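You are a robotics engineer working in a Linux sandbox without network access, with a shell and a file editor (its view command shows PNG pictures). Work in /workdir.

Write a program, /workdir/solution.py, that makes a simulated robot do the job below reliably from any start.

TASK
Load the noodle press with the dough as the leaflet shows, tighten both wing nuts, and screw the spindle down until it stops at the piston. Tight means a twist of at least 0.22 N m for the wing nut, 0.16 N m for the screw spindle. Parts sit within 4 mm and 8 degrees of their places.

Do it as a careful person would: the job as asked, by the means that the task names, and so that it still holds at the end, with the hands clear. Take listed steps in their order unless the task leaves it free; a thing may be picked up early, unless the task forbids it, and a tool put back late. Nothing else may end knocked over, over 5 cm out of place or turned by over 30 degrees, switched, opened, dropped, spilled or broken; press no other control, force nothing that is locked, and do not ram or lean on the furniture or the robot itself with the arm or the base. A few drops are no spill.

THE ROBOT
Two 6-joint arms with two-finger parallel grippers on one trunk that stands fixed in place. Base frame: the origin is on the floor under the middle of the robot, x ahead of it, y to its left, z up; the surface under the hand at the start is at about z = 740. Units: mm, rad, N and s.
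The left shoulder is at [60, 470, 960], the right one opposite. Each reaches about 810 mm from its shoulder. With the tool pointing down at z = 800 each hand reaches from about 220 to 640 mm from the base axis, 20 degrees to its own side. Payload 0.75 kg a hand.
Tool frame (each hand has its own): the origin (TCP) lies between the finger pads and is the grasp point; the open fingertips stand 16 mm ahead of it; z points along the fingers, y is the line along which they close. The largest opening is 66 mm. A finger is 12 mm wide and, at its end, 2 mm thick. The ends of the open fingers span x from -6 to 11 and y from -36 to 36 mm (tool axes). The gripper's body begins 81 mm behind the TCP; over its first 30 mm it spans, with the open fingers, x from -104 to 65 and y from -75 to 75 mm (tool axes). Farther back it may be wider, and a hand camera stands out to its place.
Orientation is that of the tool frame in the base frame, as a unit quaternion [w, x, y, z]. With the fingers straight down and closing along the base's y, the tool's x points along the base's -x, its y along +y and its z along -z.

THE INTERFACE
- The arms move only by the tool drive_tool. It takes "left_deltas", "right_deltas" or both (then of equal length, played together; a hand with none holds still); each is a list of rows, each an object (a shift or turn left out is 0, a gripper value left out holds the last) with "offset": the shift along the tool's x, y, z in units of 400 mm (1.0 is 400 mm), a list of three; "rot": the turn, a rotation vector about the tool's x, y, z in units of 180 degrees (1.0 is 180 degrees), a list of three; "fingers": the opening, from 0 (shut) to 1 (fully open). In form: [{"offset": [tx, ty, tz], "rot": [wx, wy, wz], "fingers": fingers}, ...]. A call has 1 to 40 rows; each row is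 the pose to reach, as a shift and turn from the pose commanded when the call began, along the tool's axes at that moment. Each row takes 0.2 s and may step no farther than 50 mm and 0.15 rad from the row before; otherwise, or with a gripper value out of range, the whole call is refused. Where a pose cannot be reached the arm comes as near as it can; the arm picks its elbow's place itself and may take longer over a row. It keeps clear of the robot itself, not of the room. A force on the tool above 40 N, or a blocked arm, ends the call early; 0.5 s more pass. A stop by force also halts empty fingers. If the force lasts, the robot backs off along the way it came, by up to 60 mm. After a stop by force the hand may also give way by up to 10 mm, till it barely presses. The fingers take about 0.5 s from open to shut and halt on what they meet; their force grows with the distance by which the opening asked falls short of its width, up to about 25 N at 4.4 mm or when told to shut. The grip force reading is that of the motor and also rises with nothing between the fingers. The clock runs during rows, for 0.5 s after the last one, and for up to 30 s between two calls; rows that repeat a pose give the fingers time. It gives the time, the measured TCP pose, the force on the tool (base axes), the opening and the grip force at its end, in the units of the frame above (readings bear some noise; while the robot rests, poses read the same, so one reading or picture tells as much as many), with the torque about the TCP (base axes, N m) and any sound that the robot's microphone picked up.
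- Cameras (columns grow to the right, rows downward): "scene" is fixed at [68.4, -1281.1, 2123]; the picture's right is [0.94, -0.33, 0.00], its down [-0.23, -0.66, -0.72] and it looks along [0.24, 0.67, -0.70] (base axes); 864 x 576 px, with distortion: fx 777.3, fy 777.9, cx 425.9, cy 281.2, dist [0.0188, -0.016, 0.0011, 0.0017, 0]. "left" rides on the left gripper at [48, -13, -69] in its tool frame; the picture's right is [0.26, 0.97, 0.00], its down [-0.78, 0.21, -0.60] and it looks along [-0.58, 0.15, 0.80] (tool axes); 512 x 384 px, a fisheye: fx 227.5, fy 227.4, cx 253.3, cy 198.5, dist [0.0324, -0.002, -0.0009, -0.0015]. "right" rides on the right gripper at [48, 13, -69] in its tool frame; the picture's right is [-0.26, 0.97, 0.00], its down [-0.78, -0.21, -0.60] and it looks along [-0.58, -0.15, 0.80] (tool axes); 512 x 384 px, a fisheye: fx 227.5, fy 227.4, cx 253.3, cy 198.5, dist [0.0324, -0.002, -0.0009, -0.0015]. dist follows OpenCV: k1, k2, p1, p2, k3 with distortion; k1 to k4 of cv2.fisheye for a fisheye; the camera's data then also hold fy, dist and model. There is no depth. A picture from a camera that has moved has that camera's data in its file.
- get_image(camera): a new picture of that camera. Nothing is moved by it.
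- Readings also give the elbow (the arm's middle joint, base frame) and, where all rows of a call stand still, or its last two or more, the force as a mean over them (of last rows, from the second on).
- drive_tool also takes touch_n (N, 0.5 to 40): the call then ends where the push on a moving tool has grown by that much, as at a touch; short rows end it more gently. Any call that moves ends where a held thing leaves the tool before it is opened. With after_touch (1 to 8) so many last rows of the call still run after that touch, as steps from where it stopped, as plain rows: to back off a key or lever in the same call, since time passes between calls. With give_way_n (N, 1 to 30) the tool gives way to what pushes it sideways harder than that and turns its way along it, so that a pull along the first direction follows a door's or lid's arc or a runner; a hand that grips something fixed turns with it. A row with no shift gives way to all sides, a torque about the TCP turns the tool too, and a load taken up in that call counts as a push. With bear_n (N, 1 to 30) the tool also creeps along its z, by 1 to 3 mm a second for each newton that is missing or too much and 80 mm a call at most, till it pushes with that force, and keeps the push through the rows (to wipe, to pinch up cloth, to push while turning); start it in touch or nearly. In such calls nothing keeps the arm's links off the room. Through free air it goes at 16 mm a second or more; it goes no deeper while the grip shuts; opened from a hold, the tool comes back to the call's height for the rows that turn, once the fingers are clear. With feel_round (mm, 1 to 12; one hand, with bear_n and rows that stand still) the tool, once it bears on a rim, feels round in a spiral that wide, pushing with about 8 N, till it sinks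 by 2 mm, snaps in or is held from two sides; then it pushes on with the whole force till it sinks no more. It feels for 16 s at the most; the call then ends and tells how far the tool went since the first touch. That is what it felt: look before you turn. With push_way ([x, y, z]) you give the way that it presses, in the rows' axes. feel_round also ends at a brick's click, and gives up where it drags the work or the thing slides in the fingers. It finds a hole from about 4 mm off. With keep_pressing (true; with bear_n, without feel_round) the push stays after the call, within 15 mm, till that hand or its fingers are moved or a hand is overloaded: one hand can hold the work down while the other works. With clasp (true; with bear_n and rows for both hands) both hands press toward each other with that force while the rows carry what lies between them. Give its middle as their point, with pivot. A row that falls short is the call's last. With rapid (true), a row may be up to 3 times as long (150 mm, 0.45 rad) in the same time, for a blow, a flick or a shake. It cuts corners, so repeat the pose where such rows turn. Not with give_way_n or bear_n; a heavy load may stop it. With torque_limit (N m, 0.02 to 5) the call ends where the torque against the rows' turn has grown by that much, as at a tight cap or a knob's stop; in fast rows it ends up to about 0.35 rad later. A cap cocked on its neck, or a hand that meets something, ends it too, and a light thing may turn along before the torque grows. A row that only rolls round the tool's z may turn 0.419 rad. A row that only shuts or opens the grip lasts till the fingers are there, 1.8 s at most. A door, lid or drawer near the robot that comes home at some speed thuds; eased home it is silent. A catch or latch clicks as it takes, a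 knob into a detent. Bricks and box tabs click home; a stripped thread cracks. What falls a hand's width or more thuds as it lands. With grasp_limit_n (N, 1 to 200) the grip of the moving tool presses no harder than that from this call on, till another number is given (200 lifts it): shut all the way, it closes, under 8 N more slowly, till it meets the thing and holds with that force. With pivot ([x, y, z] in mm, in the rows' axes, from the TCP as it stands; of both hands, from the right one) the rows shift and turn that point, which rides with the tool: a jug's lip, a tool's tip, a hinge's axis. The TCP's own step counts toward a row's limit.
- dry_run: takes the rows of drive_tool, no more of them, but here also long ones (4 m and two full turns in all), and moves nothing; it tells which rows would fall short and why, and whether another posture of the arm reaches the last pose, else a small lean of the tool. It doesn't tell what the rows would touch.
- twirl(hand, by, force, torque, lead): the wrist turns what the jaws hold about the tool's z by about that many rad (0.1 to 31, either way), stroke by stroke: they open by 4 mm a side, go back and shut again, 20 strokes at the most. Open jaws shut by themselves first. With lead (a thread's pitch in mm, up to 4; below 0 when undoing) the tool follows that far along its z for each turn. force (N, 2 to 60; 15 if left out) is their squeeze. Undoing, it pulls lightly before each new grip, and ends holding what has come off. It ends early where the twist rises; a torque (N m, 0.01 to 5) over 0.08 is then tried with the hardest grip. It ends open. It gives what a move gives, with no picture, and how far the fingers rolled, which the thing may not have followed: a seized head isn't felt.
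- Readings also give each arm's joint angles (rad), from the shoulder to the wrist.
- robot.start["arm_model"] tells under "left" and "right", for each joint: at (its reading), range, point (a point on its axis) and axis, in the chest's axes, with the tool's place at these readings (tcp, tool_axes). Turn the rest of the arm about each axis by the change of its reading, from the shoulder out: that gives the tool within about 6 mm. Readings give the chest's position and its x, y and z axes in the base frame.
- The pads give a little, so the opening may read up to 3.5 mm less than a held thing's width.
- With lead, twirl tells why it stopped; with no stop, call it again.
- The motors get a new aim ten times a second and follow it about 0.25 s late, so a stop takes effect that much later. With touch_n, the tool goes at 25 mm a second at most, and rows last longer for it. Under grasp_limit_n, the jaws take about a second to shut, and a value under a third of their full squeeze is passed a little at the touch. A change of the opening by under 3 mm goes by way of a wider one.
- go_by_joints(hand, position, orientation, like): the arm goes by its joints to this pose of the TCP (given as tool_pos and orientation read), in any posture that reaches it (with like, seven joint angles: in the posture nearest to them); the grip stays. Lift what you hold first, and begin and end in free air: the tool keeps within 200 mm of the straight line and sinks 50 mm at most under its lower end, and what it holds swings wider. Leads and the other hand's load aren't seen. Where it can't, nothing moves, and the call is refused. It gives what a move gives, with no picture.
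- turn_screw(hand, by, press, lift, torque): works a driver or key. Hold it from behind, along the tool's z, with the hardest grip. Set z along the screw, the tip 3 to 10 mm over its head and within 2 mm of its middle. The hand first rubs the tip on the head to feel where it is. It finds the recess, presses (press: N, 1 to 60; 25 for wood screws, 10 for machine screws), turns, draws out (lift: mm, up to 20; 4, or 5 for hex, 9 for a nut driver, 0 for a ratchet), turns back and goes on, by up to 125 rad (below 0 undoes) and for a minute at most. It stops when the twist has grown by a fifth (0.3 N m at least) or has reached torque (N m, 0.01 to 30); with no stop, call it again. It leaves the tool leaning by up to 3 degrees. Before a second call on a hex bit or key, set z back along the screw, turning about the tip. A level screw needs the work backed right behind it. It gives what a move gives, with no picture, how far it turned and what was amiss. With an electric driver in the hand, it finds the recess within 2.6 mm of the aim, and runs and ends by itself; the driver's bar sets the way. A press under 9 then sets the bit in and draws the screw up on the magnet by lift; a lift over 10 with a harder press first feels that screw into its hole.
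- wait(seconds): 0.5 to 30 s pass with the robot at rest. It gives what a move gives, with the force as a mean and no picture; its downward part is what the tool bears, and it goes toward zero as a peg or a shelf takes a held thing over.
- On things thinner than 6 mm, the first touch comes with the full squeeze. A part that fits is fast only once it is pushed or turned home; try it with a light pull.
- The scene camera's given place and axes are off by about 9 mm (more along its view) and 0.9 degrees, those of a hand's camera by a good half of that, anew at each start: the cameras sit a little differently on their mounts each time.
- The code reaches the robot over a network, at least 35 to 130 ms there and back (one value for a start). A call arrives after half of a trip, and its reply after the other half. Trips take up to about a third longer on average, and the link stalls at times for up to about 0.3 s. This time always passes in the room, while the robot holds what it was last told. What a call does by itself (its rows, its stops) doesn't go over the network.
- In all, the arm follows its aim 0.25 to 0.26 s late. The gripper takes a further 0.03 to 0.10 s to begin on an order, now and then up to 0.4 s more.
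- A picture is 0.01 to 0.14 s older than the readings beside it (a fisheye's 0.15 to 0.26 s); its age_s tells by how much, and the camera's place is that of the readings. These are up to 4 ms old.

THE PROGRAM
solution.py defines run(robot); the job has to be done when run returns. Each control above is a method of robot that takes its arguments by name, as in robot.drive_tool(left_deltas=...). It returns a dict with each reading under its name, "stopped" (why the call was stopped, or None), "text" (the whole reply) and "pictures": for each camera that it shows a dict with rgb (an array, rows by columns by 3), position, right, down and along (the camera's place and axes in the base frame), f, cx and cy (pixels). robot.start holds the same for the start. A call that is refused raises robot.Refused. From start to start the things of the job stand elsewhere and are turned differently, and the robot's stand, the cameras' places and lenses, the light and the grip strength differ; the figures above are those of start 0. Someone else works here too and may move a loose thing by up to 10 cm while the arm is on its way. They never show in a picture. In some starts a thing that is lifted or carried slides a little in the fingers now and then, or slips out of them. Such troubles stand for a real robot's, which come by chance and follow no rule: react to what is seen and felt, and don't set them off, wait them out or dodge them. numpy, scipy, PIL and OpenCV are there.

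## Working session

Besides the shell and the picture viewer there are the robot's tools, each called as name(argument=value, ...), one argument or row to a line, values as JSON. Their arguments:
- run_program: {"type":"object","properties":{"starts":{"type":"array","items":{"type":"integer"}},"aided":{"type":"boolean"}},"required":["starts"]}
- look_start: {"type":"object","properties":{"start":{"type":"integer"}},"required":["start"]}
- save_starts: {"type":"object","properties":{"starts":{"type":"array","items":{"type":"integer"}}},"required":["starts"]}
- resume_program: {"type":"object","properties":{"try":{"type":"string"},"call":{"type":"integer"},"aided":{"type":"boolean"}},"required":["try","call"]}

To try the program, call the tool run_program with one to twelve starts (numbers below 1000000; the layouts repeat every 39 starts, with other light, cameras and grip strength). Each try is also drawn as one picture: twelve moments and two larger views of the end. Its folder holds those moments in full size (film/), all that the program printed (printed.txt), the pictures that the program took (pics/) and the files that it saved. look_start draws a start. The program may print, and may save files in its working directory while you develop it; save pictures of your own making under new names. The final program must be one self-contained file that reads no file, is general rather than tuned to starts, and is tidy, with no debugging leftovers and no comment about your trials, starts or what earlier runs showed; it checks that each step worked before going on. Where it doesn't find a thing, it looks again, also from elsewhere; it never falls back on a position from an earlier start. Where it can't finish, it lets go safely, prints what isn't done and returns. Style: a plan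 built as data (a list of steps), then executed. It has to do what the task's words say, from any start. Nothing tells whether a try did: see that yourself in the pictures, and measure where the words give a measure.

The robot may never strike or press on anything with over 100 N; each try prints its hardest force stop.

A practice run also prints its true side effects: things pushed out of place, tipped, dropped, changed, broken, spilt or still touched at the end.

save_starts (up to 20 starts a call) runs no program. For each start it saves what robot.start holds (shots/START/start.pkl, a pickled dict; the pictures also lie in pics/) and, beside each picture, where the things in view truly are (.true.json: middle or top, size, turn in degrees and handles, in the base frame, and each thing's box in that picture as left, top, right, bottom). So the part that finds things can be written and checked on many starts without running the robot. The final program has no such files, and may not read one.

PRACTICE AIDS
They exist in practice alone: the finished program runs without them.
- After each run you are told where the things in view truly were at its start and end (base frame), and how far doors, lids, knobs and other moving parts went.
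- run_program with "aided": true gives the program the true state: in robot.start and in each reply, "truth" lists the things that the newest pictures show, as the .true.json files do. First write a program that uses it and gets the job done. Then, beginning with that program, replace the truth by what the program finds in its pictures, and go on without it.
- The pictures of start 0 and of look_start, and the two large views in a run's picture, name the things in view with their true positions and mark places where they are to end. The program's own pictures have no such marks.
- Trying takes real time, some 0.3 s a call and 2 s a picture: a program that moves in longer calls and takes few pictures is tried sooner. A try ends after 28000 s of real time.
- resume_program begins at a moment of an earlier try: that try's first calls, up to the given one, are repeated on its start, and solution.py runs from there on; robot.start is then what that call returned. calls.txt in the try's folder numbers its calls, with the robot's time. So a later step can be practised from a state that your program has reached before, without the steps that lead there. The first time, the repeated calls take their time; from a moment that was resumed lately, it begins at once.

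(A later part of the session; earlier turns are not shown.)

```bash
cd /workdir && cat job.py
```

```text
from geo import *
from kin import *
from est import *
from parts import *
from arm import *
from find import *
from world import *
from plan import *


# ---------------------------------------------------------------- the job

# Places of the left hand for a look over the table (x, y, z, yaw, lean); the right hand mirrors them.
SURVEY = ((330, 330, 1050, 0, 0), (540, 330, 1045, 0, 0.25), (470, 130, 1045, 1.05, 0.2),
          (430, 170, 1045, -0.17, 0.2), (340, 120, 1050, -0.26, 0), (430, 90, 1050, -1.48, 0.1))
TO_FIND = ('barrel', 'dough', 'disc', 'spindle', 'block', 'bar', 'piston', 'saucer', 'leaflet', 'nut 1', 'nut 2')
MOST_LEAD = np.array([8, 8, 0, 0, 0, 0.14])
OFFSETS = lattice((shift_of(X), 4, 33), (shift_of(Y), 4, 33))[:, :3]

Thread = namedtuple('Thread', 'pitch tips leeway opening lift end twist')
THREADS = {'nut': Thread(1.25, 200.0, 2.3, 52, 0, 195, 0.37), 'spindle': Thread(1.75, 254, 4.0, 44, 33, 177, 0.28)}
STROKE_END, WRIST_END = 1.1, 2.9


def other(hand):
    return 'left' if hand == 'right' else 'right'


def rest_pose(hand):
    return pointing((330, 380 * SIDE[hand], 1050), 0)


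class Job:
    def __init__(self, robot):
        self.told = {hand: inverse(read_pose(robot.start, hand)) @ Picture(robot.start['pictures'][hand]).told for hand in SIDE}
        self.estimate = Estimate(self.told)
        self.body, self.world = Body(robot, self.estimate), World(self.estimate)
        self.resting, self.tight, self.home = set(), set(), None

    # ------------------------------------------------------------ moving

    def room(self):
        return Room(self.world.obstacles())

    def route(self, hand, end):
        world, body = self.world, self.body
        load = carry(world.hold, SKINS[kind_of(world.held)]) if world.hand == hand else None
        body.arms[hand].trim[:] = 0
        if body.arms[hand].adrift:
            body.anchor(hand)
        self.resting.discard(hand)
        body.follow({hand: plan_route(self.room(), hand, body.aimed(hand), end, body.width(hand), load) + [end]})

    def rest(self, hand):
        if hand not in self.resting:
            self.route(hand, rest_pose(hand))
            self.resting.add(hand)

    def travel(self, hand, end):
        self.rest(other(hand))
        self.route(hand, end)

    def open(self, hand, opening=OPEN):
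        if abs(self.body.width(hand) - opening) > 2:
            self.body.grip([hand], opening)

    def rise(self, hand, height=RISE):
        self.body.line(hand, lifted(self.body.aimed(hand), height), 9.0)

    # ------------------------------------------------------------ looking

    def find_cameras(self):
        """See where each hand's camera sits, from the fingers wide open and half shut."""
        body = self.body
        body.grip(SIDE, 32)
        narrow = {hand: body.look(hand) for hand in SIDE}
        body.grip(SIDE, OPEN)
        for hand in SIDE:
            wide = body.look(hand) if self.resting else body.first_views[hand]
            mount, share = find_mount([wide, narrow[hand]], inverse(self.told[hand]))
            if share < SURE:
                self.clear()
                raise Trouble('the fingers of the %s hand are not to be made out' % hand)
            self.estimate.set_mount(hand, mount)

    def views_from(self, hand, poses):
        views = []
        for pose in poses:
            self.travel(hand, pose)
            self.open(hand)
            views.append(self.body.look(hand))
        return views

    def overview(self, shift=(0, 0, 0)):
        return [view for hand, side in SIDE.items() for view in self.views_from(hand, [
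            pointing(np.array([x, side * y, z]) + shift, side * yaw, lean, bearing(hand, (x, side * y)))
            for x, y, z, yaw, lean in SURVEY])]

    def find_stand(self, views):
        world, count = self.world, len(SURVEY)
        if not any(world.find('stand', [views[k]], views) for k in (count - 1, -1, 3, count + 3)):
            raise Trouble('the stand is not to be seen')
        for view in world.best_views(views, 'stand')[:9]:
            world.sight(view, 'stand')

    def survey(self):
        """Look over the table, learn the arms' errors from the stand, and find all the things."""
        world = self.world
        self.clear()
        views = self.overview((-30, 0, 20) if world.slots else (0, 0, 0))
        self.find_stand(views)
        self.home = world.slots['stand']
        world.edge = table_edge(world.sights(views, 'stand'), world.at('stand')[0, 3] - 70)
        for name in TO_FIND:
            world.find(name, views)
        for name in SEATS:
            self.locate(name)

    def locate(self, name):
        """Look for a thing that is missing: first round where it was last seen, then all over the table."""
        world = self.world
        if name in world.things():
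            return
        if name in world.last_seen and name != 'stand':
            place = np.r_[world.last_seen[name][:2, 3], TABLE]
            hand = min(SIDE, key=lambda hand: np.linalg.norm(place - shoulder(hand)))
            if world.find(name, self.views_from(hand, viewpoints(self.room(), hand, place, 220.0))):
                return
        views = self.overview((-20, 0, 30))
        if name == 'stand':
            self.find_stand(views)
        elif not world.find(name, views):
            raise Trouble('the %s is not to be seen' % name)

    def confirm(self, view, name, shift):
        """Take in where a thing on the table is now; it is lost if it isn't near its last place."""
        world, pose = self.world, self.world.at(name)
        for doubt in (shift, 3 * shift):
            world.expect_at(name, pose, doubt, doubt / (100 if name == 'stand' else 40))
            if world.sight(view, name) > SURE:
                return
        world.lose(name)

    def check_hold(self, view):
        if not self.world.sight_held(view):
            raise Trouble('the %s is not to be made out in the fingers' % self.world.held)

    def line_up(self, hand):
        view = self.body.look(hand)
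        if self.world.hand == hand:
            self.check_hold(view)
        if self.world.shown(view, 'stand') > 60:
            self.confirm(view, 'stand', 1.5)
        return view

    def vantage(self, hand, pose):
        """A pose over the press; or one beside it, if from there the fingers and their load hide less of the stand."""
        def shown(option):
            return world.shown(self.body.imagine(hand, option), 'stand')

        world, room = self.world, self.room()
        if shown(pose) > 85:
            return pose
        ways = [k * way for way in (pose[:3, 1], np.cross(pose[:3, 1], Z)) for k in (-45, 45)]
        return max([pose] + [option for option in (nudge(pose, shift_of(way + 15 * Z)) for way in ways)
                             if room.merit(hand, [option], self.body.width(hand)) > 7
                             and room.round(carry(option @ world.hold, SKINS[kind_of(world.held)])) > 12], key=shown)

    # ------------------------------------------------------------ taking and placing

    def take(self, name, plan):
        """Take a part up from where it lies."""
        world, body, hand, grip = self.world, self.body, plan.hand, plan.grip
        if hand is None:
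            raise Trouble('there is no room to take hold of the ' + name)
        pose = world.at(name) @ plan.turn
        world.riders.pop(name, None)
        world.expect_at(name, pose, 1, 0.001)

        def target():
            return off_table(world.at(name) @ plan.grasp, grip.floor)

        self.travel(hand, lifted(target(), RISE))
        self.open(hand, grip.opening)
        self.confirm(body.look(hand), name, 3.5)
        body.settle(hand, target(), 2.5, 2.0, RISE - 5)
        self.confirm(body.look(hand), name, 1.5)
        miss = gap(body.tool(hand), target())
        if math.hypot(*miss[:2]) > 2.2 or abs(miss[2]) > 1.8:
            body.settle(hand, target(), 1.8, 1.5)
        hold = inverse(body.tool(hand)) @ world.at(name)
        body.grip([hand], 0, grip.force)
        if not grip.width - 5 < body.width(hand) < grip.width + 3:
            body.grip([hand], grip.opening)
            world.lose(name)
        hold[1, 3] -= carry(hold, Z * (grip.tips + 5))[1]
        world.take_hold(hand, name, grip, hold)
        self.rise(hand)
        self.check_hold(body.look(hand))

    def fetch(self, name):
        """Take a part so that it can be fitted. If no hand can, move the stand, or stand the part up on a better place."""
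        world = self.world
        self.locate(name)
        plan = plan_carry(world.things(), name)
        if plan.merit < 0 and name == 'disc' and (corners := plan_disc_spot(world.things(), world.edge)):
            self.slide(corners)
            plan = plan_carry(world.things(), name)
        elif plan.hand is None or (kind_of(name) == 'nut' and plan.grip.crosswise):
            self.take(name, plan_carry(world.things(), name, to_seat=False))
            self.set_down()
            plan = plan_carry(world.things(), name)
        self.take(name, plan)

    def let_go(self):
        """Open the fingers and draw them off; gives the hand and where the part was let go."""
        world, body, hand, grip = self.world, self.body, self.world.hand, self.world.grip
        pose = body.tool(hand) @ world.hold
        body.grip([hand], grip.release)
        if body.width(hand) < (grip.width + grip.release) / 2:
            body.grip([hand], 0, grip.force)
            raise Trouble('the fingers have no room to open')
        world.hand = world.held = None
        return hand, pose

    def set_down(self, keep_off=None):
        """Stand the held part on the table: well aside of some points, or else where it can be taken to be fitted."""
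        world, hand, name, things = self.world, self.world.hand, self.world.held, self.world.things()
        places = list(itertools.islice(free_places(
            world.obstacles(), name, hand, world.hold, world.edge, 200 if keep_off is None else 400, keep_off), 25))
        if not places:
            raise Trouble('there is no free place for the ' + name)
        place, tool = next((entry for entry in places if keep_off is None and SEATS[name].on in things
                            and plan_carry({**things, name: entry[0]}, name, 2.0).hand), places[0])
        pose = tool @ world.hold
        self.travel(hand, lifted(tool, RISE))
        world.sight_held(self.body.look(hand))
        self.body.settle(hand, lifted(pose, -1) @ inverse(world.hold), 6.0, 2.5, RISE - 5)
        self.let_go()
        world.expect_at(name, place, 2, 0.05)
        self.rise(hand)
        self.confirm(self.body.look(hand), name, 2.5)

    def insert(self, name):
        """Bring the held part over its seat and lower it in; where it stands on the rim, lift it and try beside."""
        world, body, hand, seat = self.world, self.body, self.world.hand, SEATS[name]
        planned = world.hold
        merit, yaw = plan_put(self.room(), world.things(), name, hand, world.grip, planned)
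        if merit < -2:
            raise Trouble('the %s is held so that it cannot be fitted' % name)

        def part(height, aside=0 * Z):
            slip = 0 if name == 'bar' else yaw_of(inverse(planned) @ world.hold)
            return nudge(seat_pose(world.things(), name, height, yaw + slip), shift_of(aside))

        def tool(height, aside=0 * Z):
            return part(height, aside) @ inverse(world.hold)

        over = tool(seat.entry + 25)
        lookout = self.vantage(hand, over)
        self.travel(hand, lookout)
        self.line_up(hand)
        if lookout is not over:
            self.travel(hand, tool(seat.entry + 25))
        above, bias, spread = max(seat.entry, seat.release) + 9, np.zeros(3), np.linalg.norm(OFFSETS, axis=1)
        chance = np.exp(-(spread / 0.8) ** 2 / 2) + 0.04 * np.exp(-(spread / 2.5) ** 2 / 2)
        for count in range(18):
            if count % 3 == 0:
                body.alight(hand, tool(above))
                body.learn(hand, 0.5 if count == 0 else 0.2)
                self.line_up(hand)
            if seat.release > seat.entry:
                body.settle(hand, tool(seat.release), 0.7, 1.3)
                return
            aim = OFFSETS[cv2.GaussianBlur(chance.reshape(33, 33), (0, 0), 2.5).argmax()]
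            body.alight(hand, tool(seat.entry - 6.5, aim + bias), 15.0)
            reached = gap(body.tool(hand) @ world.hold, part(seat.entry))[:3]
            if reached[2] < -2.5:
                self.check_hold(body.look(hand))
                pose = body.tool(hand) @ world.hold
                if gap(pose, part(seat.entry))[2] < -2.5 and tilt_of(pose) < 0.1:
                    body.line(hand, tool(seat.release, aim + bias), 5.0)
                    return
            chance *= 1 - 0.85 * (np.linalg.norm(OFFSETS - reached * [1, 1, 0], axis=1) < seat.play)
            bias += 0.4 * (aim - reached) * [1, 1, 0]
            body.line(hand, lifted(body.aimed(hand), 15.0))
        raise Trouble('the %s does not go in' % name)

    def on_seat(self, name, height, like):
        """A part's pose in the stand's frame when it is at that height on its seat, turned as in a given pose."""
        back = inverse(self.world.at('stand'))
        return back @ seat_pose(self.world.things(), name, height, yaw_of(back @ like))

    def sits(self, name, view, height):
        """Whether a view shows a part on its seat at about that height."""
        world, seat = self.world, SEATS[name]
        spin = 0.001 if name in ROUND else 0.005 if name == 'bar' else 0.08
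        if not world.sight_rider(view, name, spin):
            return False
        pose, want = world.riders[name], self.on_seat(name, height, world.at(name))
        miss = gap(pose, want)
        if math.hypot(*miss[:2]) > seat.play + 2 or abs(miss[2]) > 3.5 or tilt_of(pose) > (0.25 if seat.rest > 185 else 0.1):
            return False
        if seat.rest < 185:
            world.riders[name] = nudge(want, shift_of(np.clip(miss[:3], -seat.play, seat.play) * [1, 1, 0]))
        return True

    def check_seat(self, name, height):
        """See that a part sits on its seat: from where the last hand is, else from other sides."""
        world, expected = self.world, self.world.riders[name]
        hand = 'right' if 'left' in self.resting else 'left'
        for pose in [None] + viewpoints(self.room(), hand, world.at(name)[:3, 3], 110.0):
            if pose is not None:
                self.travel(hand, pose)
                self.open(hand)
            world.riders[name] = expected
            if self.sits(name, self.line_up(hand), height):
                return
        if world.riders[name] is expected:
            world.lose(name)
        raise Misplaced('the %s does not sit right' % name)

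    def load(self, name):
        """Bring a part to its seat on the press."""
        world, seat = self.world, SEATS[name]
        self.locate('stand')
        if name in world.riders:
            with contextlib.suppress(Misplaced):
                return self.check_seat(name, seat.rest)
        if world.held != name:
            self.fetch(name)
        self.insert(name)
        hand, pose = self.let_go()
        world.riders[name] = self.on_seat(name, seat.rest, pose)
        self.rise(hand)
        self.check_seat(name, seat.rest)

    # ------------------------------------------------------------ sliding the press

    def slide(self, corners):
        """Take the stand by both posts and slide it along a way, bearing most of its weight."""
        world, body = self.world, self.body
        grasps = plan_holds(world.things(), world.riders, corners)
        if grasps is None:
            raise Trouble('there is no room to take hold of the stand')
        for hand in SIDE:
            self.rest(hand)
            self.open(hand, POST_OPENING)
        for hand in SIDE:
            self.route(hand, world.at('stand') @ grasps[hand] @ frame(-Z * BACK_OFF))
            self.line_up(hand)
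            body.line(hand, world.at('stand') @ grasps[hand], 9.0)
        corners = [world.at('stand'), *corners[1:]]
        body.grip(SIDE, 0)
        posts = {hand: carry(inverse(body.tool(hand)) @ corners[0], (0, side * STUD_SPACING, 135)) for hand, side in SIDE.items()}

        def felt():
            left, right = (carry(body.tool(hand), posts[hand]) for hand in SIDE)
            return upright(*(left + right)[:2] / 2, TABLE, math.atan2(right[0] - left[0], left[1] - right[1]))

        def pull(poses):
            body.follow({hand: [pose @ grasps[hand] for pose in poses + poses[-1:]] for hand in SIDE})

        try:
            if not all(9 < body.width(hand) < 17 for hand in SIDE):
                raise Trouble('the fingers have missed a post')
            borne, lead = [lifted(pose, 6) for pose in corners], np.zeros(6)
            pull(slide_path(corners[:1] + borne[:1], 3.0) + slide_path(borne))
            for _ in range(4):
                miss = gap(felt(), corners[-1])
                if (math.hypot(*miss[:2]) < 2.5 and abs(miss[5]) < 0.035) or max(map(body.force, SIDE)) > 19:
                    break
                lead = np.clip(lead - np.clip(0.8 * miss, -MOST_LEAD / 2, MOST_LEAD / 2), -MOST_LEAD, MOST_LEAD)
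                pull([nudge(borne[-1], lead)] * 2)
            pull([lifted(nudge(corners[-1], lead * height / 6), height) for height in (4, 2, 0)])
        finally:
            world.expect_at('stand', felt(), 3, 0.04)
            body.grip(SIDE, POST_OPENING)
            body.follow({hand: between(body.aimed(hand), body.aimed(hand) @ frame(-Z * BACK_OFF), 5) for hand in SIDE})
        for hand in SIDE:
            self.confirm(body.look(hand), 'stand', 3.0)

    def draw_near(self):
        """Slide the press to where the right hand can stand upright over the screws."""
        world = self.world
        self.locate('stand')
        if in_screwing_reach(world.at('stand'), 4.0):
            return
        corners, blockers = plan_work_spot(world.things(), world.riders, world.edge)
        if corners is None:
            raise Trouble('there is no free place for the press within reach')
        for name in blockers:
            if world.held != name:
                self.locate(name)
                self.take(name, plan_carry(world.things(), name, hands=['right'], to_seat=False))
            self.set_down(swept(corners))
        self.slide(corners)
        if not in_screwing_reach(world.at('stand'), 4.0):
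            raise Trouble('the press is not yet within reach')

    def push_home(self):
        """Slide the press back to where it stood."""
        world = self.world
        self.locate('stand')
        for slack in (4, 6, 15):
            home, things = self.estimate.pose(self.home), world.things()
            miss = gap(things['stand'], home)
            if math.hypot(*miss[:2]) < slack and abs(miss[5]) < slack / 60:
                return
            others = [name for name in world.slots if name != 'stand']
            self.slide(min(ways_between(things['stand'], home), key=lambda corners: len(in_the_way(things, others, corners))))

    # ------------------------------------------------------------ screwing

    def wrist(self):
        return read_joints(self.body.reply, 'right')[5]

    def twist(self):
        return self.body.reply['right_wrist_torque'][2]

    def tighten(self, thread, idle):
        """Turn on in small steps with the hardest grip; gives whether the twist has become enough."""
        body = self.body
        body.grip(['right'], 0)
        while self.wrist() < WRIST_END:
            short = idle + thread.twist - self.twist()
            if short < 0:
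                body.roll('right', -0.02)
                return True
            body.roll('right', float(np.clip(short / 2, 0.03, 0.12)))
        return False

    def screw_grasp(self, name, leaning=False):
        """The right hand's pose on the hub of a part, upright on its thread or leaning as seen, to begin a stroke."""
        part, tips = self.world.at(name), TABLE + THREADS[kind_of(name)].tips
        x, y, _ = carry(part, Z * (tips + 8 - part[2, 3])) if leaning else seat_pose(self.world.things(), name, 0, 0)[:3, 3]
        poses = [upright(x, y, tips, yaw_of(part) + half) @ pinch(0, 0, 0, pad=0.5) for half in (0, math.pi)]
        best_start = STROKE_END - 0.75 * math.pi + self.estimate.offsets('right')[5]
        return min(poses, key=lambda pose: abs(joints_for('right', pose)[5] - best_start))

    def stroke(self, name, idles):
        """Grip a part's hub and turn it to the end of a stroke, or till it is tight; gives whether it is."""
        world, body, thread, first = self.world, self.body, THREADS[kind_of(name)], len(idles) == 1
        grasp = self.screw_grasp(name, first)
        miss = gap(body.tool('right'), grasp)
        if math.hypot(*miss[:2]) > 1.7 or abs(miss[2]) > thread.leeway or abs(miss[5]) > 0.25:
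            body.settle('right', grasp, 1.2, 0.7 * thread.leeway, max(miss[2] - 4, 10))
        body.grip(['right'], 0, 15)
        if not 13 < body.width('right') < 22:
            raise Trouble('the fingers have missed the ' + name)
        if np.linalg.norm(gap(grasp, self.screw_grasp(name))[:2]) > 1.5:
            body.line('right', self.screw_grasp(name))
        start, before, tight = self.wrist(), world.at(name), False
        if body.roll('right', STROKE_END - start, torque_limit=0.12):
            tight = self.tighten(thread, np.median(idles))
        else:
            idles.append(self.twist())
        turned = self.wrist() - start
        height = before[2, 3] - TABLE - thread.pitch * turned / (2 * math.pi)
        world.riders[name] = self.on_seat(name, height, nudge(before, spin_of(-turned * Z)))
        body.grip(['right'], thread.opening)
        return tight

    def screw(self, name):
        """Turn a part down its thread in half turns until it is tight."""
        world, body, hand, thread, idles = self.world, self.body, 'right', THREADS[kind_of(name)], [0.1]
        self.locate('stand')
        if name not in world.riders:
            self.load(name)
        elif name in self.tight:
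            with contextlib.suppress(Misplaced):
                return self.check_seat(name, thread.end)
        self.travel(hand, lifted(self.screw_grasp(name), 35))
        self.open(hand, thread.opening)
        for count in range(26):
            if (count == 0 or count % 3 == 1) and not world.sight_rider(self.line_up(hand), name, 0.08):
                world.lose(name)
            if self.stroke(name, idles):
                self.tight.add(name)
                self.rise(hand)
                return self.check_seat(name, thread.end)
            if thread.lift or gap(body.tool(hand), self.screw_grasp(name))[2] < -thread.leeway:
                self.rise(hand, max(thread.lift, 10))
            body.roll(hand, joints_for(hand, self.screw_grasp(name))[5] - joints_for(hand, body.aimed(hand))[5])
        raise Trouble('the %s does not become tight' % name)

    # ------------------------------------------------------------ ending and mending

    def clear(self):
        for hand in SIDE:
            self.rest(hand)

    def recover(self, trouble):
        """Take the hands off the work after a step has gone wrong, and note what has been let fall."""
        world, body = self.world, self.body
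        if world.held and (isinstance(trouble, Slipped) or body.width(world.hand) < world.grip.width - 7):
            name, pose = world.held, body.tool(world.hand) @ world.hold
            world.last_seen[name], world.hand, world.held = upright(*pose[:2, 3], TABLE, yaw_of(pose)), None, None
            with contextlib.suppress(KeyError, Misplaced):
                seated = self.on_seat(name, SEATS[name].rest, pose)
                if np.linalg.norm(gap(world.at('stand') @ seated, pose)[:2]) < 10:
                    world.riders[name] = seated
        for hand in SIDE.keys() - self.resting:
            if world.hand != hand and (body.reply[hand + '_finger_force'] > 5 or body.width(hand) < 25):
                body.grip([hand], min(max(body.width(hand) + 12, 34), OPEN))
            if body.aimed(hand)[2, 3] < 1010:
                self.rise(hand, 25.0)

    def attempt(self, action, *arguments):
        """Do a step, with several tries; gives the last trouble if it can't be done."""
        trouble = None
        for count in range(7):
            try:
                if trouble:
                    self.recover(trouble)
                    if self.world.held and count > 1:
                        self.set_down()
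                action(self, *arguments)
                return None
            except (Trouble, self.body.robot.Refused) as new:
                trouble = new
        return trouble

    def give_up(self):
        if self.world.held:
            self.set_down()
        self.clear()


PLAN = [
    ('find where the cameras sit on the hands', Job.find_cameras),
    ('find the press and its parts', Job.survey),
    ('lay the disc in the ring', Job.load, 'disc'),
    ('stand the barrel on the disc', Job.load, 'barrel'),
    ('put the dough into the barrel', Job.load, 'dough'),
    ('set the piston on the dough', Job.load, 'piston'),
    ('slide the press within reach for screwing', Job.draw_near),
    ('lay the bridge bar on the posts', Job.load, 'bar'),
    ('set the first wing nut on its stud', Job.load, 'nut 1'),
    ('tighten the first wing nut', Job.screw, 'nut 1'),
    ('set the second wing nut on its stud', Job.load, 'nut 2'),
    ('tighten the second wing nut', Job.screw, 'nut 2'),
    ('set the spindle into the bar', Job.load, 'spindle'),
    ('screw the spindle down to the piston', Job.screw, 'spindle'),
    ('slide the press back to its place', Job.push_home),
    ('take the hands clear', Job.clear),
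]


def run(robot):
    job = Job(robot)
    for number, (words, *step) in enumerate(PLAN):
        trouble = job.attempt(*step)
        if trouble:
            job.attempt(Job.give_up)
            print('Could not %s: %s.' % (words, trouble))
            print('Not done: %s.' % '; '.join(words for words, *_ in PLAN[number:]))
            return
    print('The press is loaded, and the wing nuts and the spindle are tight.')
```

```bash
cd /workdir && cat world.py && cat debug.py drop.py
```

```text
from geo import *
from kin import *
from est import *
from parts import *
from find import *
from arm import *


# ---------------------------------------------------------------- what is known to be where

SURE, SURE_OF_DOUGH = 0.4, 0.28
HOLD_DOUBTS = ((0.4, 0.25, 0.4, 0.003, 0.004, 0.004), (0.5, 0.25, 3, 0.008, 0.03, 0.04), (2.5, 0.4, 3, 0.03, 0.06, 0.05))
DISC_DOUBTS = ((0.4, 0.25, 0.4, 0.003, 0.004, 0.004), (0.3, 0.25, 2, 0.06, 0.06, 0.004), (1.2, 0.4, 3, 0.08, 0.1, 0.004))


class World:
    """The things found so far: those on the table, those that ride on the stand, and the one in a hand."""

    def __init__(self, estimate):
        self.estimate, self.slots, self.riders, self.last_seen, self.edge = estimate, {}, {}, {}, GRID_X[0]
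        self.hand = self.held = self.grip = self.hold = self.first_hold = None

    def at(self, name):
        if name in self.riders:
            return self.at('stand') @ self.riders[name]
        if name not in self.slots:
            raise Misplaced('the %s is missing' % name)
        return self.estimate.pose(self.slots[name])

    def things(self):
        return {name: self.at(name) for name in (*self.slots, *(self.riders if 'stand' in self.slots else ()))}

    def forget(self, name):
        self.slots.pop(name, None)
        self.riders.pop(name, None)

    def lose(self, name):
        """Note that a thing is missing; till it is found, the hands still keep clear of where it was."""
        self.last_seen.update(self.things())
        self.forget(name)
        raise Misplaced('the %s is not where it was' % name)

    def obstacles(self):
        return {name: pose for name, pose in {**self.last_seen, **self.things()}.items() if name != self.held}

    def expect_at(self, name, pose, shift, spin):
        """Take a thing to rest within about shift and spin of this pose, whatever was seen of it before."""
        turns = (0.07, 0.07, spin) if tilt_of(pose) > 1 else (0.002, 0.002, 0.001 if name in ROUND else spin)
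        self.slots[name] = self.estimate.add(pose, np.array([shift, shift, 0.3, *turns]), self.slots.get(name))

    def scene(self, view, *skip):
        """The fingers and the known things, in a view's camera frame."""
        back, mount = inverse(self.estimate.camera(view)), inverse(self.estimate.mount(view.hand))
        scene = [(SHAPES[kind_of(name)], back @ pose) for name, pose in self.things().items() if name not in skip]
        if self.hand == view.hand and self.held not in skip:
            scene.append((SHAPES[kind_of(self.held)], mount @ self.hold))
        return scene + [(fingers_shape(view.width), mount)]

    def model(self, view, name):
        """The solids by which a thing is known, and the rest of the scene; the bar under both nuts counts with the stand."""
        if name == 'stand' and {'bar', 'nut 1', 'nut 2'} <= self.riders.keys():
            return SHAPES[name] + [Placed(solid, self.riders['bar']) for solid in SHAPES['bar']], self.scene(view, name, 'bar')
        return SHAPES[kind_of(name)], self.scene(view, name)

    def sight(self, view, name, least=SURE):
        """Look for a thing on the table near where it is expected, take in what is seen, and give how well it fits."""
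        (pose, spread), (solids, others) = self.estimate.expect(view, self.slots[name]), self.model(view, name)
        seen, share, information = hunt(view.picture, solids, pose, spread, others)
        if share > least:
            self.estimate.note(view, self.slots[name], seen, information)
        return share

    def find_on(self, view, name, carrier, pose, pivot, doubts):
        """A thing's pose on its carrier, or None, and whether it has moved: a wider doubt has to fit clearly better.

        The carrier's pose is in the camera's frame; the doubts are along the thing's own axes, and about the pivot.
        """
        guess, scene = carrier @ pose, self.scene(view, name)
        spread = block_diag(guess[:3, :3], guess[:3, :3])
        spread[:3, 3:] = np.cross(guess[:3, :3].T, guess[:3, 3] - carry(carrier, pivot)).T
        best, least, moved = None, SURE_OF_DOUGH if name == 'dough' else SURE, False
        for count, doubt in enumerate(doubts):
            seen, share, _ = hunt(view.picture, IN_SHADE[kind_of(name)], guess, spread * doubt, scene)
            if share > least:
                best, moved = inverse(carrier) @ seen, count > 0
            least = max(least + 0.03 * (best is not None), share + 0.065 + 0.03 * count)
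            if least > 0.87:
                break
        return best, moved

    def take_hold(self, hand, name, grip, hold):
        self.forget(name)
        self.hand, self.held, self.grip, self.hold, self.first_hold = hand, name, grip, hold, hold

    def sight_held(self, view):
        tool, doubts = inverse(self.estimate.mount(view.hand)), np.array(DISC_DOUBTS if self.held == 'disc' else HOLD_DOUBTS)
        doubts = doubts[:, [1, 0, 2, 4, 3, 5]] if self.grip.crosswise else doubts
        hold, moved = self.find_on(view, self.held, tool, self.first_hold, (4, 0, 8), doubts)
        if hold is not None:
            self.hold, self.first_hold = hold, hold if moved else self.first_hold
        return hold is not None

    def sight_rider(self, view, name, spin):
        doubts = [(0.25, 0.25, 0.5, 0.004, 0.004, spin), (0.7, 0.7, 1.5, 0.025, 0.025, 2 * spin), (2, 2, 4, 0.06, 0.06, 4 * spin)]
        stand, pose = inverse(self.estimate.camera(view)) @ self.at('stand'), self.riders[name]
        pose, _ = self.find_on(view, name, stand, pose, pose[:3, 3], doubts)
        if pose is not None:
            self.riders[name] = pose
        return pose is not None

    def shown(self, view, name):
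        """How many points of a thing's outline a view should show."""
        solids, others = self.model(view, name)
        return len(Edges(view.picture, solids, inverse(self.estimate.camera(view)) @ self.at(name), others).points)

    def best_views(self, views, name):
        """The views in the order of how much of a thing's outline they should show, and how large."""
        return sorted(views, key=lambda view: -self.shown(view, name) / np.linalg.norm(
            gap(self.estimate.camera(view), self.at(name))[:3]))

    def sights(self, views, *skip):
        sights = []
        for view in views:
            camera, clear = self.estimate.camera(view), unhidden(view.picture, self.scene(view, *skip))
            sights.append((view.picture, camera, clear, likeness(view.picture, camera, clear)))
        return sights

    def free_cells(self, kind):
        """The cells of the grid where a thing of this kind may be: on the table, near enough, and not in another."""
        near = np.min([np.linalg.norm(GRID - shoulder(hand) * [1, 1, 0], axis=-1) for hand in SIDE], axis=0)
        free = (GRID[..., 0] > self.edge + 8) & (np.abs(GRID[..., 1]) < 660) & (near < (950 if kind == 'leaflet' else 790))
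        for name, pose in self.things().items():
            if name in ('barrel', 'dough', 'piston'):
                free &= np.linalg.norm(GRID[..., :2] - pose[:2, 3], axis=-1) > 36
        return free

    def find(self, name, views, checks=None):
        """Search the table for a thing in some views and prove it in the checks; gives whether it was found."""
        kind, checks, lost = kind_of(name), checks or views, name in self.last_seen
        self.forget(name)
        sights, free = self.sights(views, *['block'] * (kind in ('disc', 'spindle'))), self.free_cells(kind)
        guesses = [guess for rest, period in RESTS[kind] + FALLEN.get(kind, []) * lost
                   for guess in likely_poses(sights, kind, rest, period, free, 4)]
        guesses += [(self.last_seen[name], 0.3)] if lost and name == 'stand' else []
        best, found, shift = SURE + 0.15, None, 10 if kind == 'leaflet' else 3
        for pose, score in sorted(guesses, key=lambda guess: -guess[1])[:16 if lost else 5]:
            self.expect_at(name, pose, shift, 0.08)
            share = np.mean([self.sight(view, name, 1) for view in self.best_views(checks, name)[:5 if lost else 3]])
            if share + 0.5 * score > best and share > SURE * lost:
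                best, found = share + 0.5 * score, pose
            if share > (0.85 if lost else 0.7):
                break
        if found is None:
            self.forget(name)
            return False
        self.expect_at(name, found, shift, 0.08)
        for view in self.best_views(checks, name)[:3]:
            self.sight(view, name)
        return True


# ---------------------------------------------------------------- practice only
import pickle, time, os, traceback, json
np.set_printoptions(precision=1, suppress=True, linewidth=220)
DEG=np.array([1,1,1,57.3,57.3,57.3]); R=math.radians
NAMES={'noodle disc':'disc','press barrel':'barrel','rice dough roll':'dough','piston':'piston','bridge bar':'bar','wing nut':'nut','screw spindle':'spindle','parts block':'block','press stand':'stand'}
LOG=open('trace.txt','w')
def say(*a):
    print(f'#{SPY.n} t{SPY.t:.0f}',*a,file=LOG,flush=True)
def small(r):
    o={k:v for k,v in r.items() if k!='text'}
    if o.get('pictures'): o['pictures']={c:{**p,'rgb':cv2.imencode('.jpg',np.asarray(p['rgb']),[cv2.IMWRITE_JPEG_QUALITY,96,cv2.IMWRITE_JPEG_SAMPLING_FACTOR,cv2.IMWRITE_JPEG_SAMPLING_FACTOR_444])[1]} for c,p in o['pictures'].items()}
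    return o
class Spy:
    def __init__(s,robot): s.r=robot; s.start=robot.start; s.Refused=robot.Refused; s.log=[('start',{},small(robot.start))]; s.n=0; s.t=0; s.truth=robot.start.get('truth'); s.pics=0
    def __getattr__(s,name):
        def call(**kw):
            r=getattr(s.r,name)(**kw); s.n+=1; s.log.append((name,kw,small(r))); s.t=r.get('time',s.t)
            if name=='get_image': s.truth=r.get('truth'); s.pics+=1
            if r.get('stopped') and 'torque grew' not in r['stopped']: say('STOPPED',r['stopped'])
            for l in r['text'].split('\n'):
                if 'sound' in l or 'heard' in l or 'short' in l: say('TEXT',l[:200])
            return r
        return call
    def save(s): pickle.dump(s.log,open('log.pkl','wb'))
def true_of(name,near):
    c=[t for t in SPY.truth or [] if NAMES.get(t['name'])==kind_of(name)]
    if not c: return ''
    t=min(c,key=lambda t:np.linalg.norm(np.array(t['centre'][:2])-near[:2])); st=[t for t in SPY.truth if t['name']=='press stand']
    o=f"TRUE {t['centre'][:2]} z{t['foot_top_z'][0]-740} yaw{t['yaw']} tilt{t['tilt']}"
    return o
def wrap_(cls,name,after):
    f=getattr(cls,name) if cls else globals()[name]
    def g(*a,**k):
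        r=f(*a,**k); after(r,*a,**k); return r
    setattr(cls,name,g) if cls else globals().__setitem__(name,g)
_sight=World.sight
def sight_(s,v,name,least=SURE):
    a=s.at(name); r=_sight(s,v,name,least)
    SHARES.clear()
    if least<1: say(f'  sight {name} p{SPY.pics} {r:.2f}',s.at(name)[:2,3],f'{yaw_of(s.at(name))*57.3:.1f} d',gap(s.at(name),a)[:2],true_of(name,a[:3,3]) if name!='stand' else '')
    return r
World.sight=sight_
wrap_(None,'hunt',lambda r,*a: SHARES.append(round(r[1],2)))
SHARES=[]
def found_(r,s,v,name,c,pose,pv,d):
    P=r[0]; w=s.estimate.camera(v)@c@(pose if P is None else P)
    say(f'  {"held" if name==s.held else "rider"} {name} p{SPY.pics}',*SHARES,*(['NONE'] if P is None else ['MOVED'*r[1]+' d',gap(P,pose)*DEG,'' if name==s.held else P[:3,3]]),f'tilt {tilt_of(w)*57.3:.1f}',true_of(name,w[:3,3])); SHARES.clear()
wrap_(World,'find_on',found_)
wrap_(None,'find_mount',lambda r,*a: say(' mount',r[0][:3,3],round(r[1],2)))
wrap_(World,'find',lambda r,s,name,*a: say(' find',name,r))
wrap_(Body,'alight',lambda r,s,h,e,hop=10: say(f'  alight hop{hop:.0f}',r*DEG,'F',s.reply[h+'_force']))
wrap_(Body,'grip',lambda r,s,hs,o,f=200: o==0 and say('  grip',[(s.width(h),s.reply[h+'_finger_force']) for h in hs],'F',[s.reply[h+'_force'] for h in hs]))
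wrap_(Body,'roll',lambda r,s,h,a,**k: a>0 and say(f'  roll {a:.2f} stop {r} T',s.reply[h+'_wrist_torque'],'F',s.reply[h+'_force'],'miss',gap(s.tool(h),s.aimed(h))[:3],'w',s.width(h)))
wrap_(None,'plan_work_spot',lambda r,*a: say(' spot',r[0] and [(c[:2,3],round(yaw_of(c)*57.3)) for c in r[0]],r[1]))
wrap_(Job,'recover',lambda r,s,t: (say('RECOVER',t),print(f'  #{SPY.n} trouble:',t)))
_pc=plan_carry
def plan_carry(things,name,least=-12.0,**k):
    p=_pc(things,name,least,**k)
    if least<0 and p.hand and np.allclose(things['stand'],JOB.world.at('stand')): z=p.grasp[:3,2]; say(f' plan {name} {p.hand} merit {p.merit:.1f} lean {math.degrees(math.atan2(z[0],-z[2])):.0f} side {z[1]*57.3:.0f} yaw {p.yaw*57.3:.0f}')
    return p
class Pk(pickle.Pickler):
    def persistent_id(s,o):
        if o is SPY: return 'SPY'
        if o is JOB.body.reply: return 'SPY'
        return o.__name__ if isinstance(o,type) and globals().get(o.__name__) is o and o.__module__==Pk.__module__ else None
class Un(pickle.Unpickler):
    def persistent_load(s,n): return globals()[n]
def run(robot):
    global SPY,JOB
    SPY=Spy(robot); first=0; cfg=json.load(open('/workdir/cfg.json')); c0=time.process_time()
    if robot.start['time']>0:
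        job,first,SPY.n,SPY.pics=Un(open(f"/workdir/runs/{cfg['resume']}.pkl",'rb')).load(); job.body.reply=robot.start; SPY.t=robot.start['time']
    else: job=Job(SPY)
    JOB=job; marks=[]
    try:
        for k,(words,*step) in list(enumerate(PLAN))[first:cfg.get('last',99)+1]:
            say('STEP',k,words); Pk(open(f'ck{k}.pkl','wb')).dump((job,k,SPY.n,SPY.pics)); marks.append(f'{k}@{SPY.n}')
            trouble=job.attempt(*step)
            if trouble: print('FAILED',words,trouble); say('FAILED',trouble); job.attempt(Job.give_up); break
        else: Pk(open(f'ck{k+1}.pkl','wb')).dump((job,k+1,SPY.n,SPY.pics))
    except Exception: print(traceback.format_exc()[-900:])
    print(' '.join(marks),f'end@{SPY.n} t{SPY.t:.0f} cpu{time.process_time()-c0:.0f} pics{SPY.pics}'); SPY.save()


# ---------------------------------------------------------------- practice only: let parts fall on their way
import random
_route=Job.route; DROPPED=set()
def route_(s,hand,end):
    w,b=s.world,s.body; cfg=json.load(open('/workdir/cfg.json'))
    if w.hand==hand and w.held in cfg.get('drop',[]) and w.held not in DROPPED:
        DROPPED.add(w.held); rnd=random.Random(int(b.reply['left_tool_pos'][0]*10)+len(DROPPED))
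        if b.arms[hand].adrift: b.anchor(hand)
        rows=plan_route(s.room(),hand,b.aimed(hand),end,b.width(hand),carry(w.hold,SKINS[kind_of(w.held)]))
        k=max(1,int(len(rows)*rnd.uniform(*cfg.get('frac',[0.05,0.9])))); width=b.width(hand)
        b.follow({hand:rows[:k]}); b.follow({hand:rows[k:k+2] or rows[-1:]},min(width+14,66))
        say('DROP',w.held,k,len(rows),(b.tool(hand)@w.hold)[:3,3]); print('drop',w.held,k,len(rows),(b.tool(hand)@w.hold)[:3,3])
        b.grip([hand],0); raise Slipped('dropped on purpose')
    return _route(s,hand,end)
Job.route=route_
```

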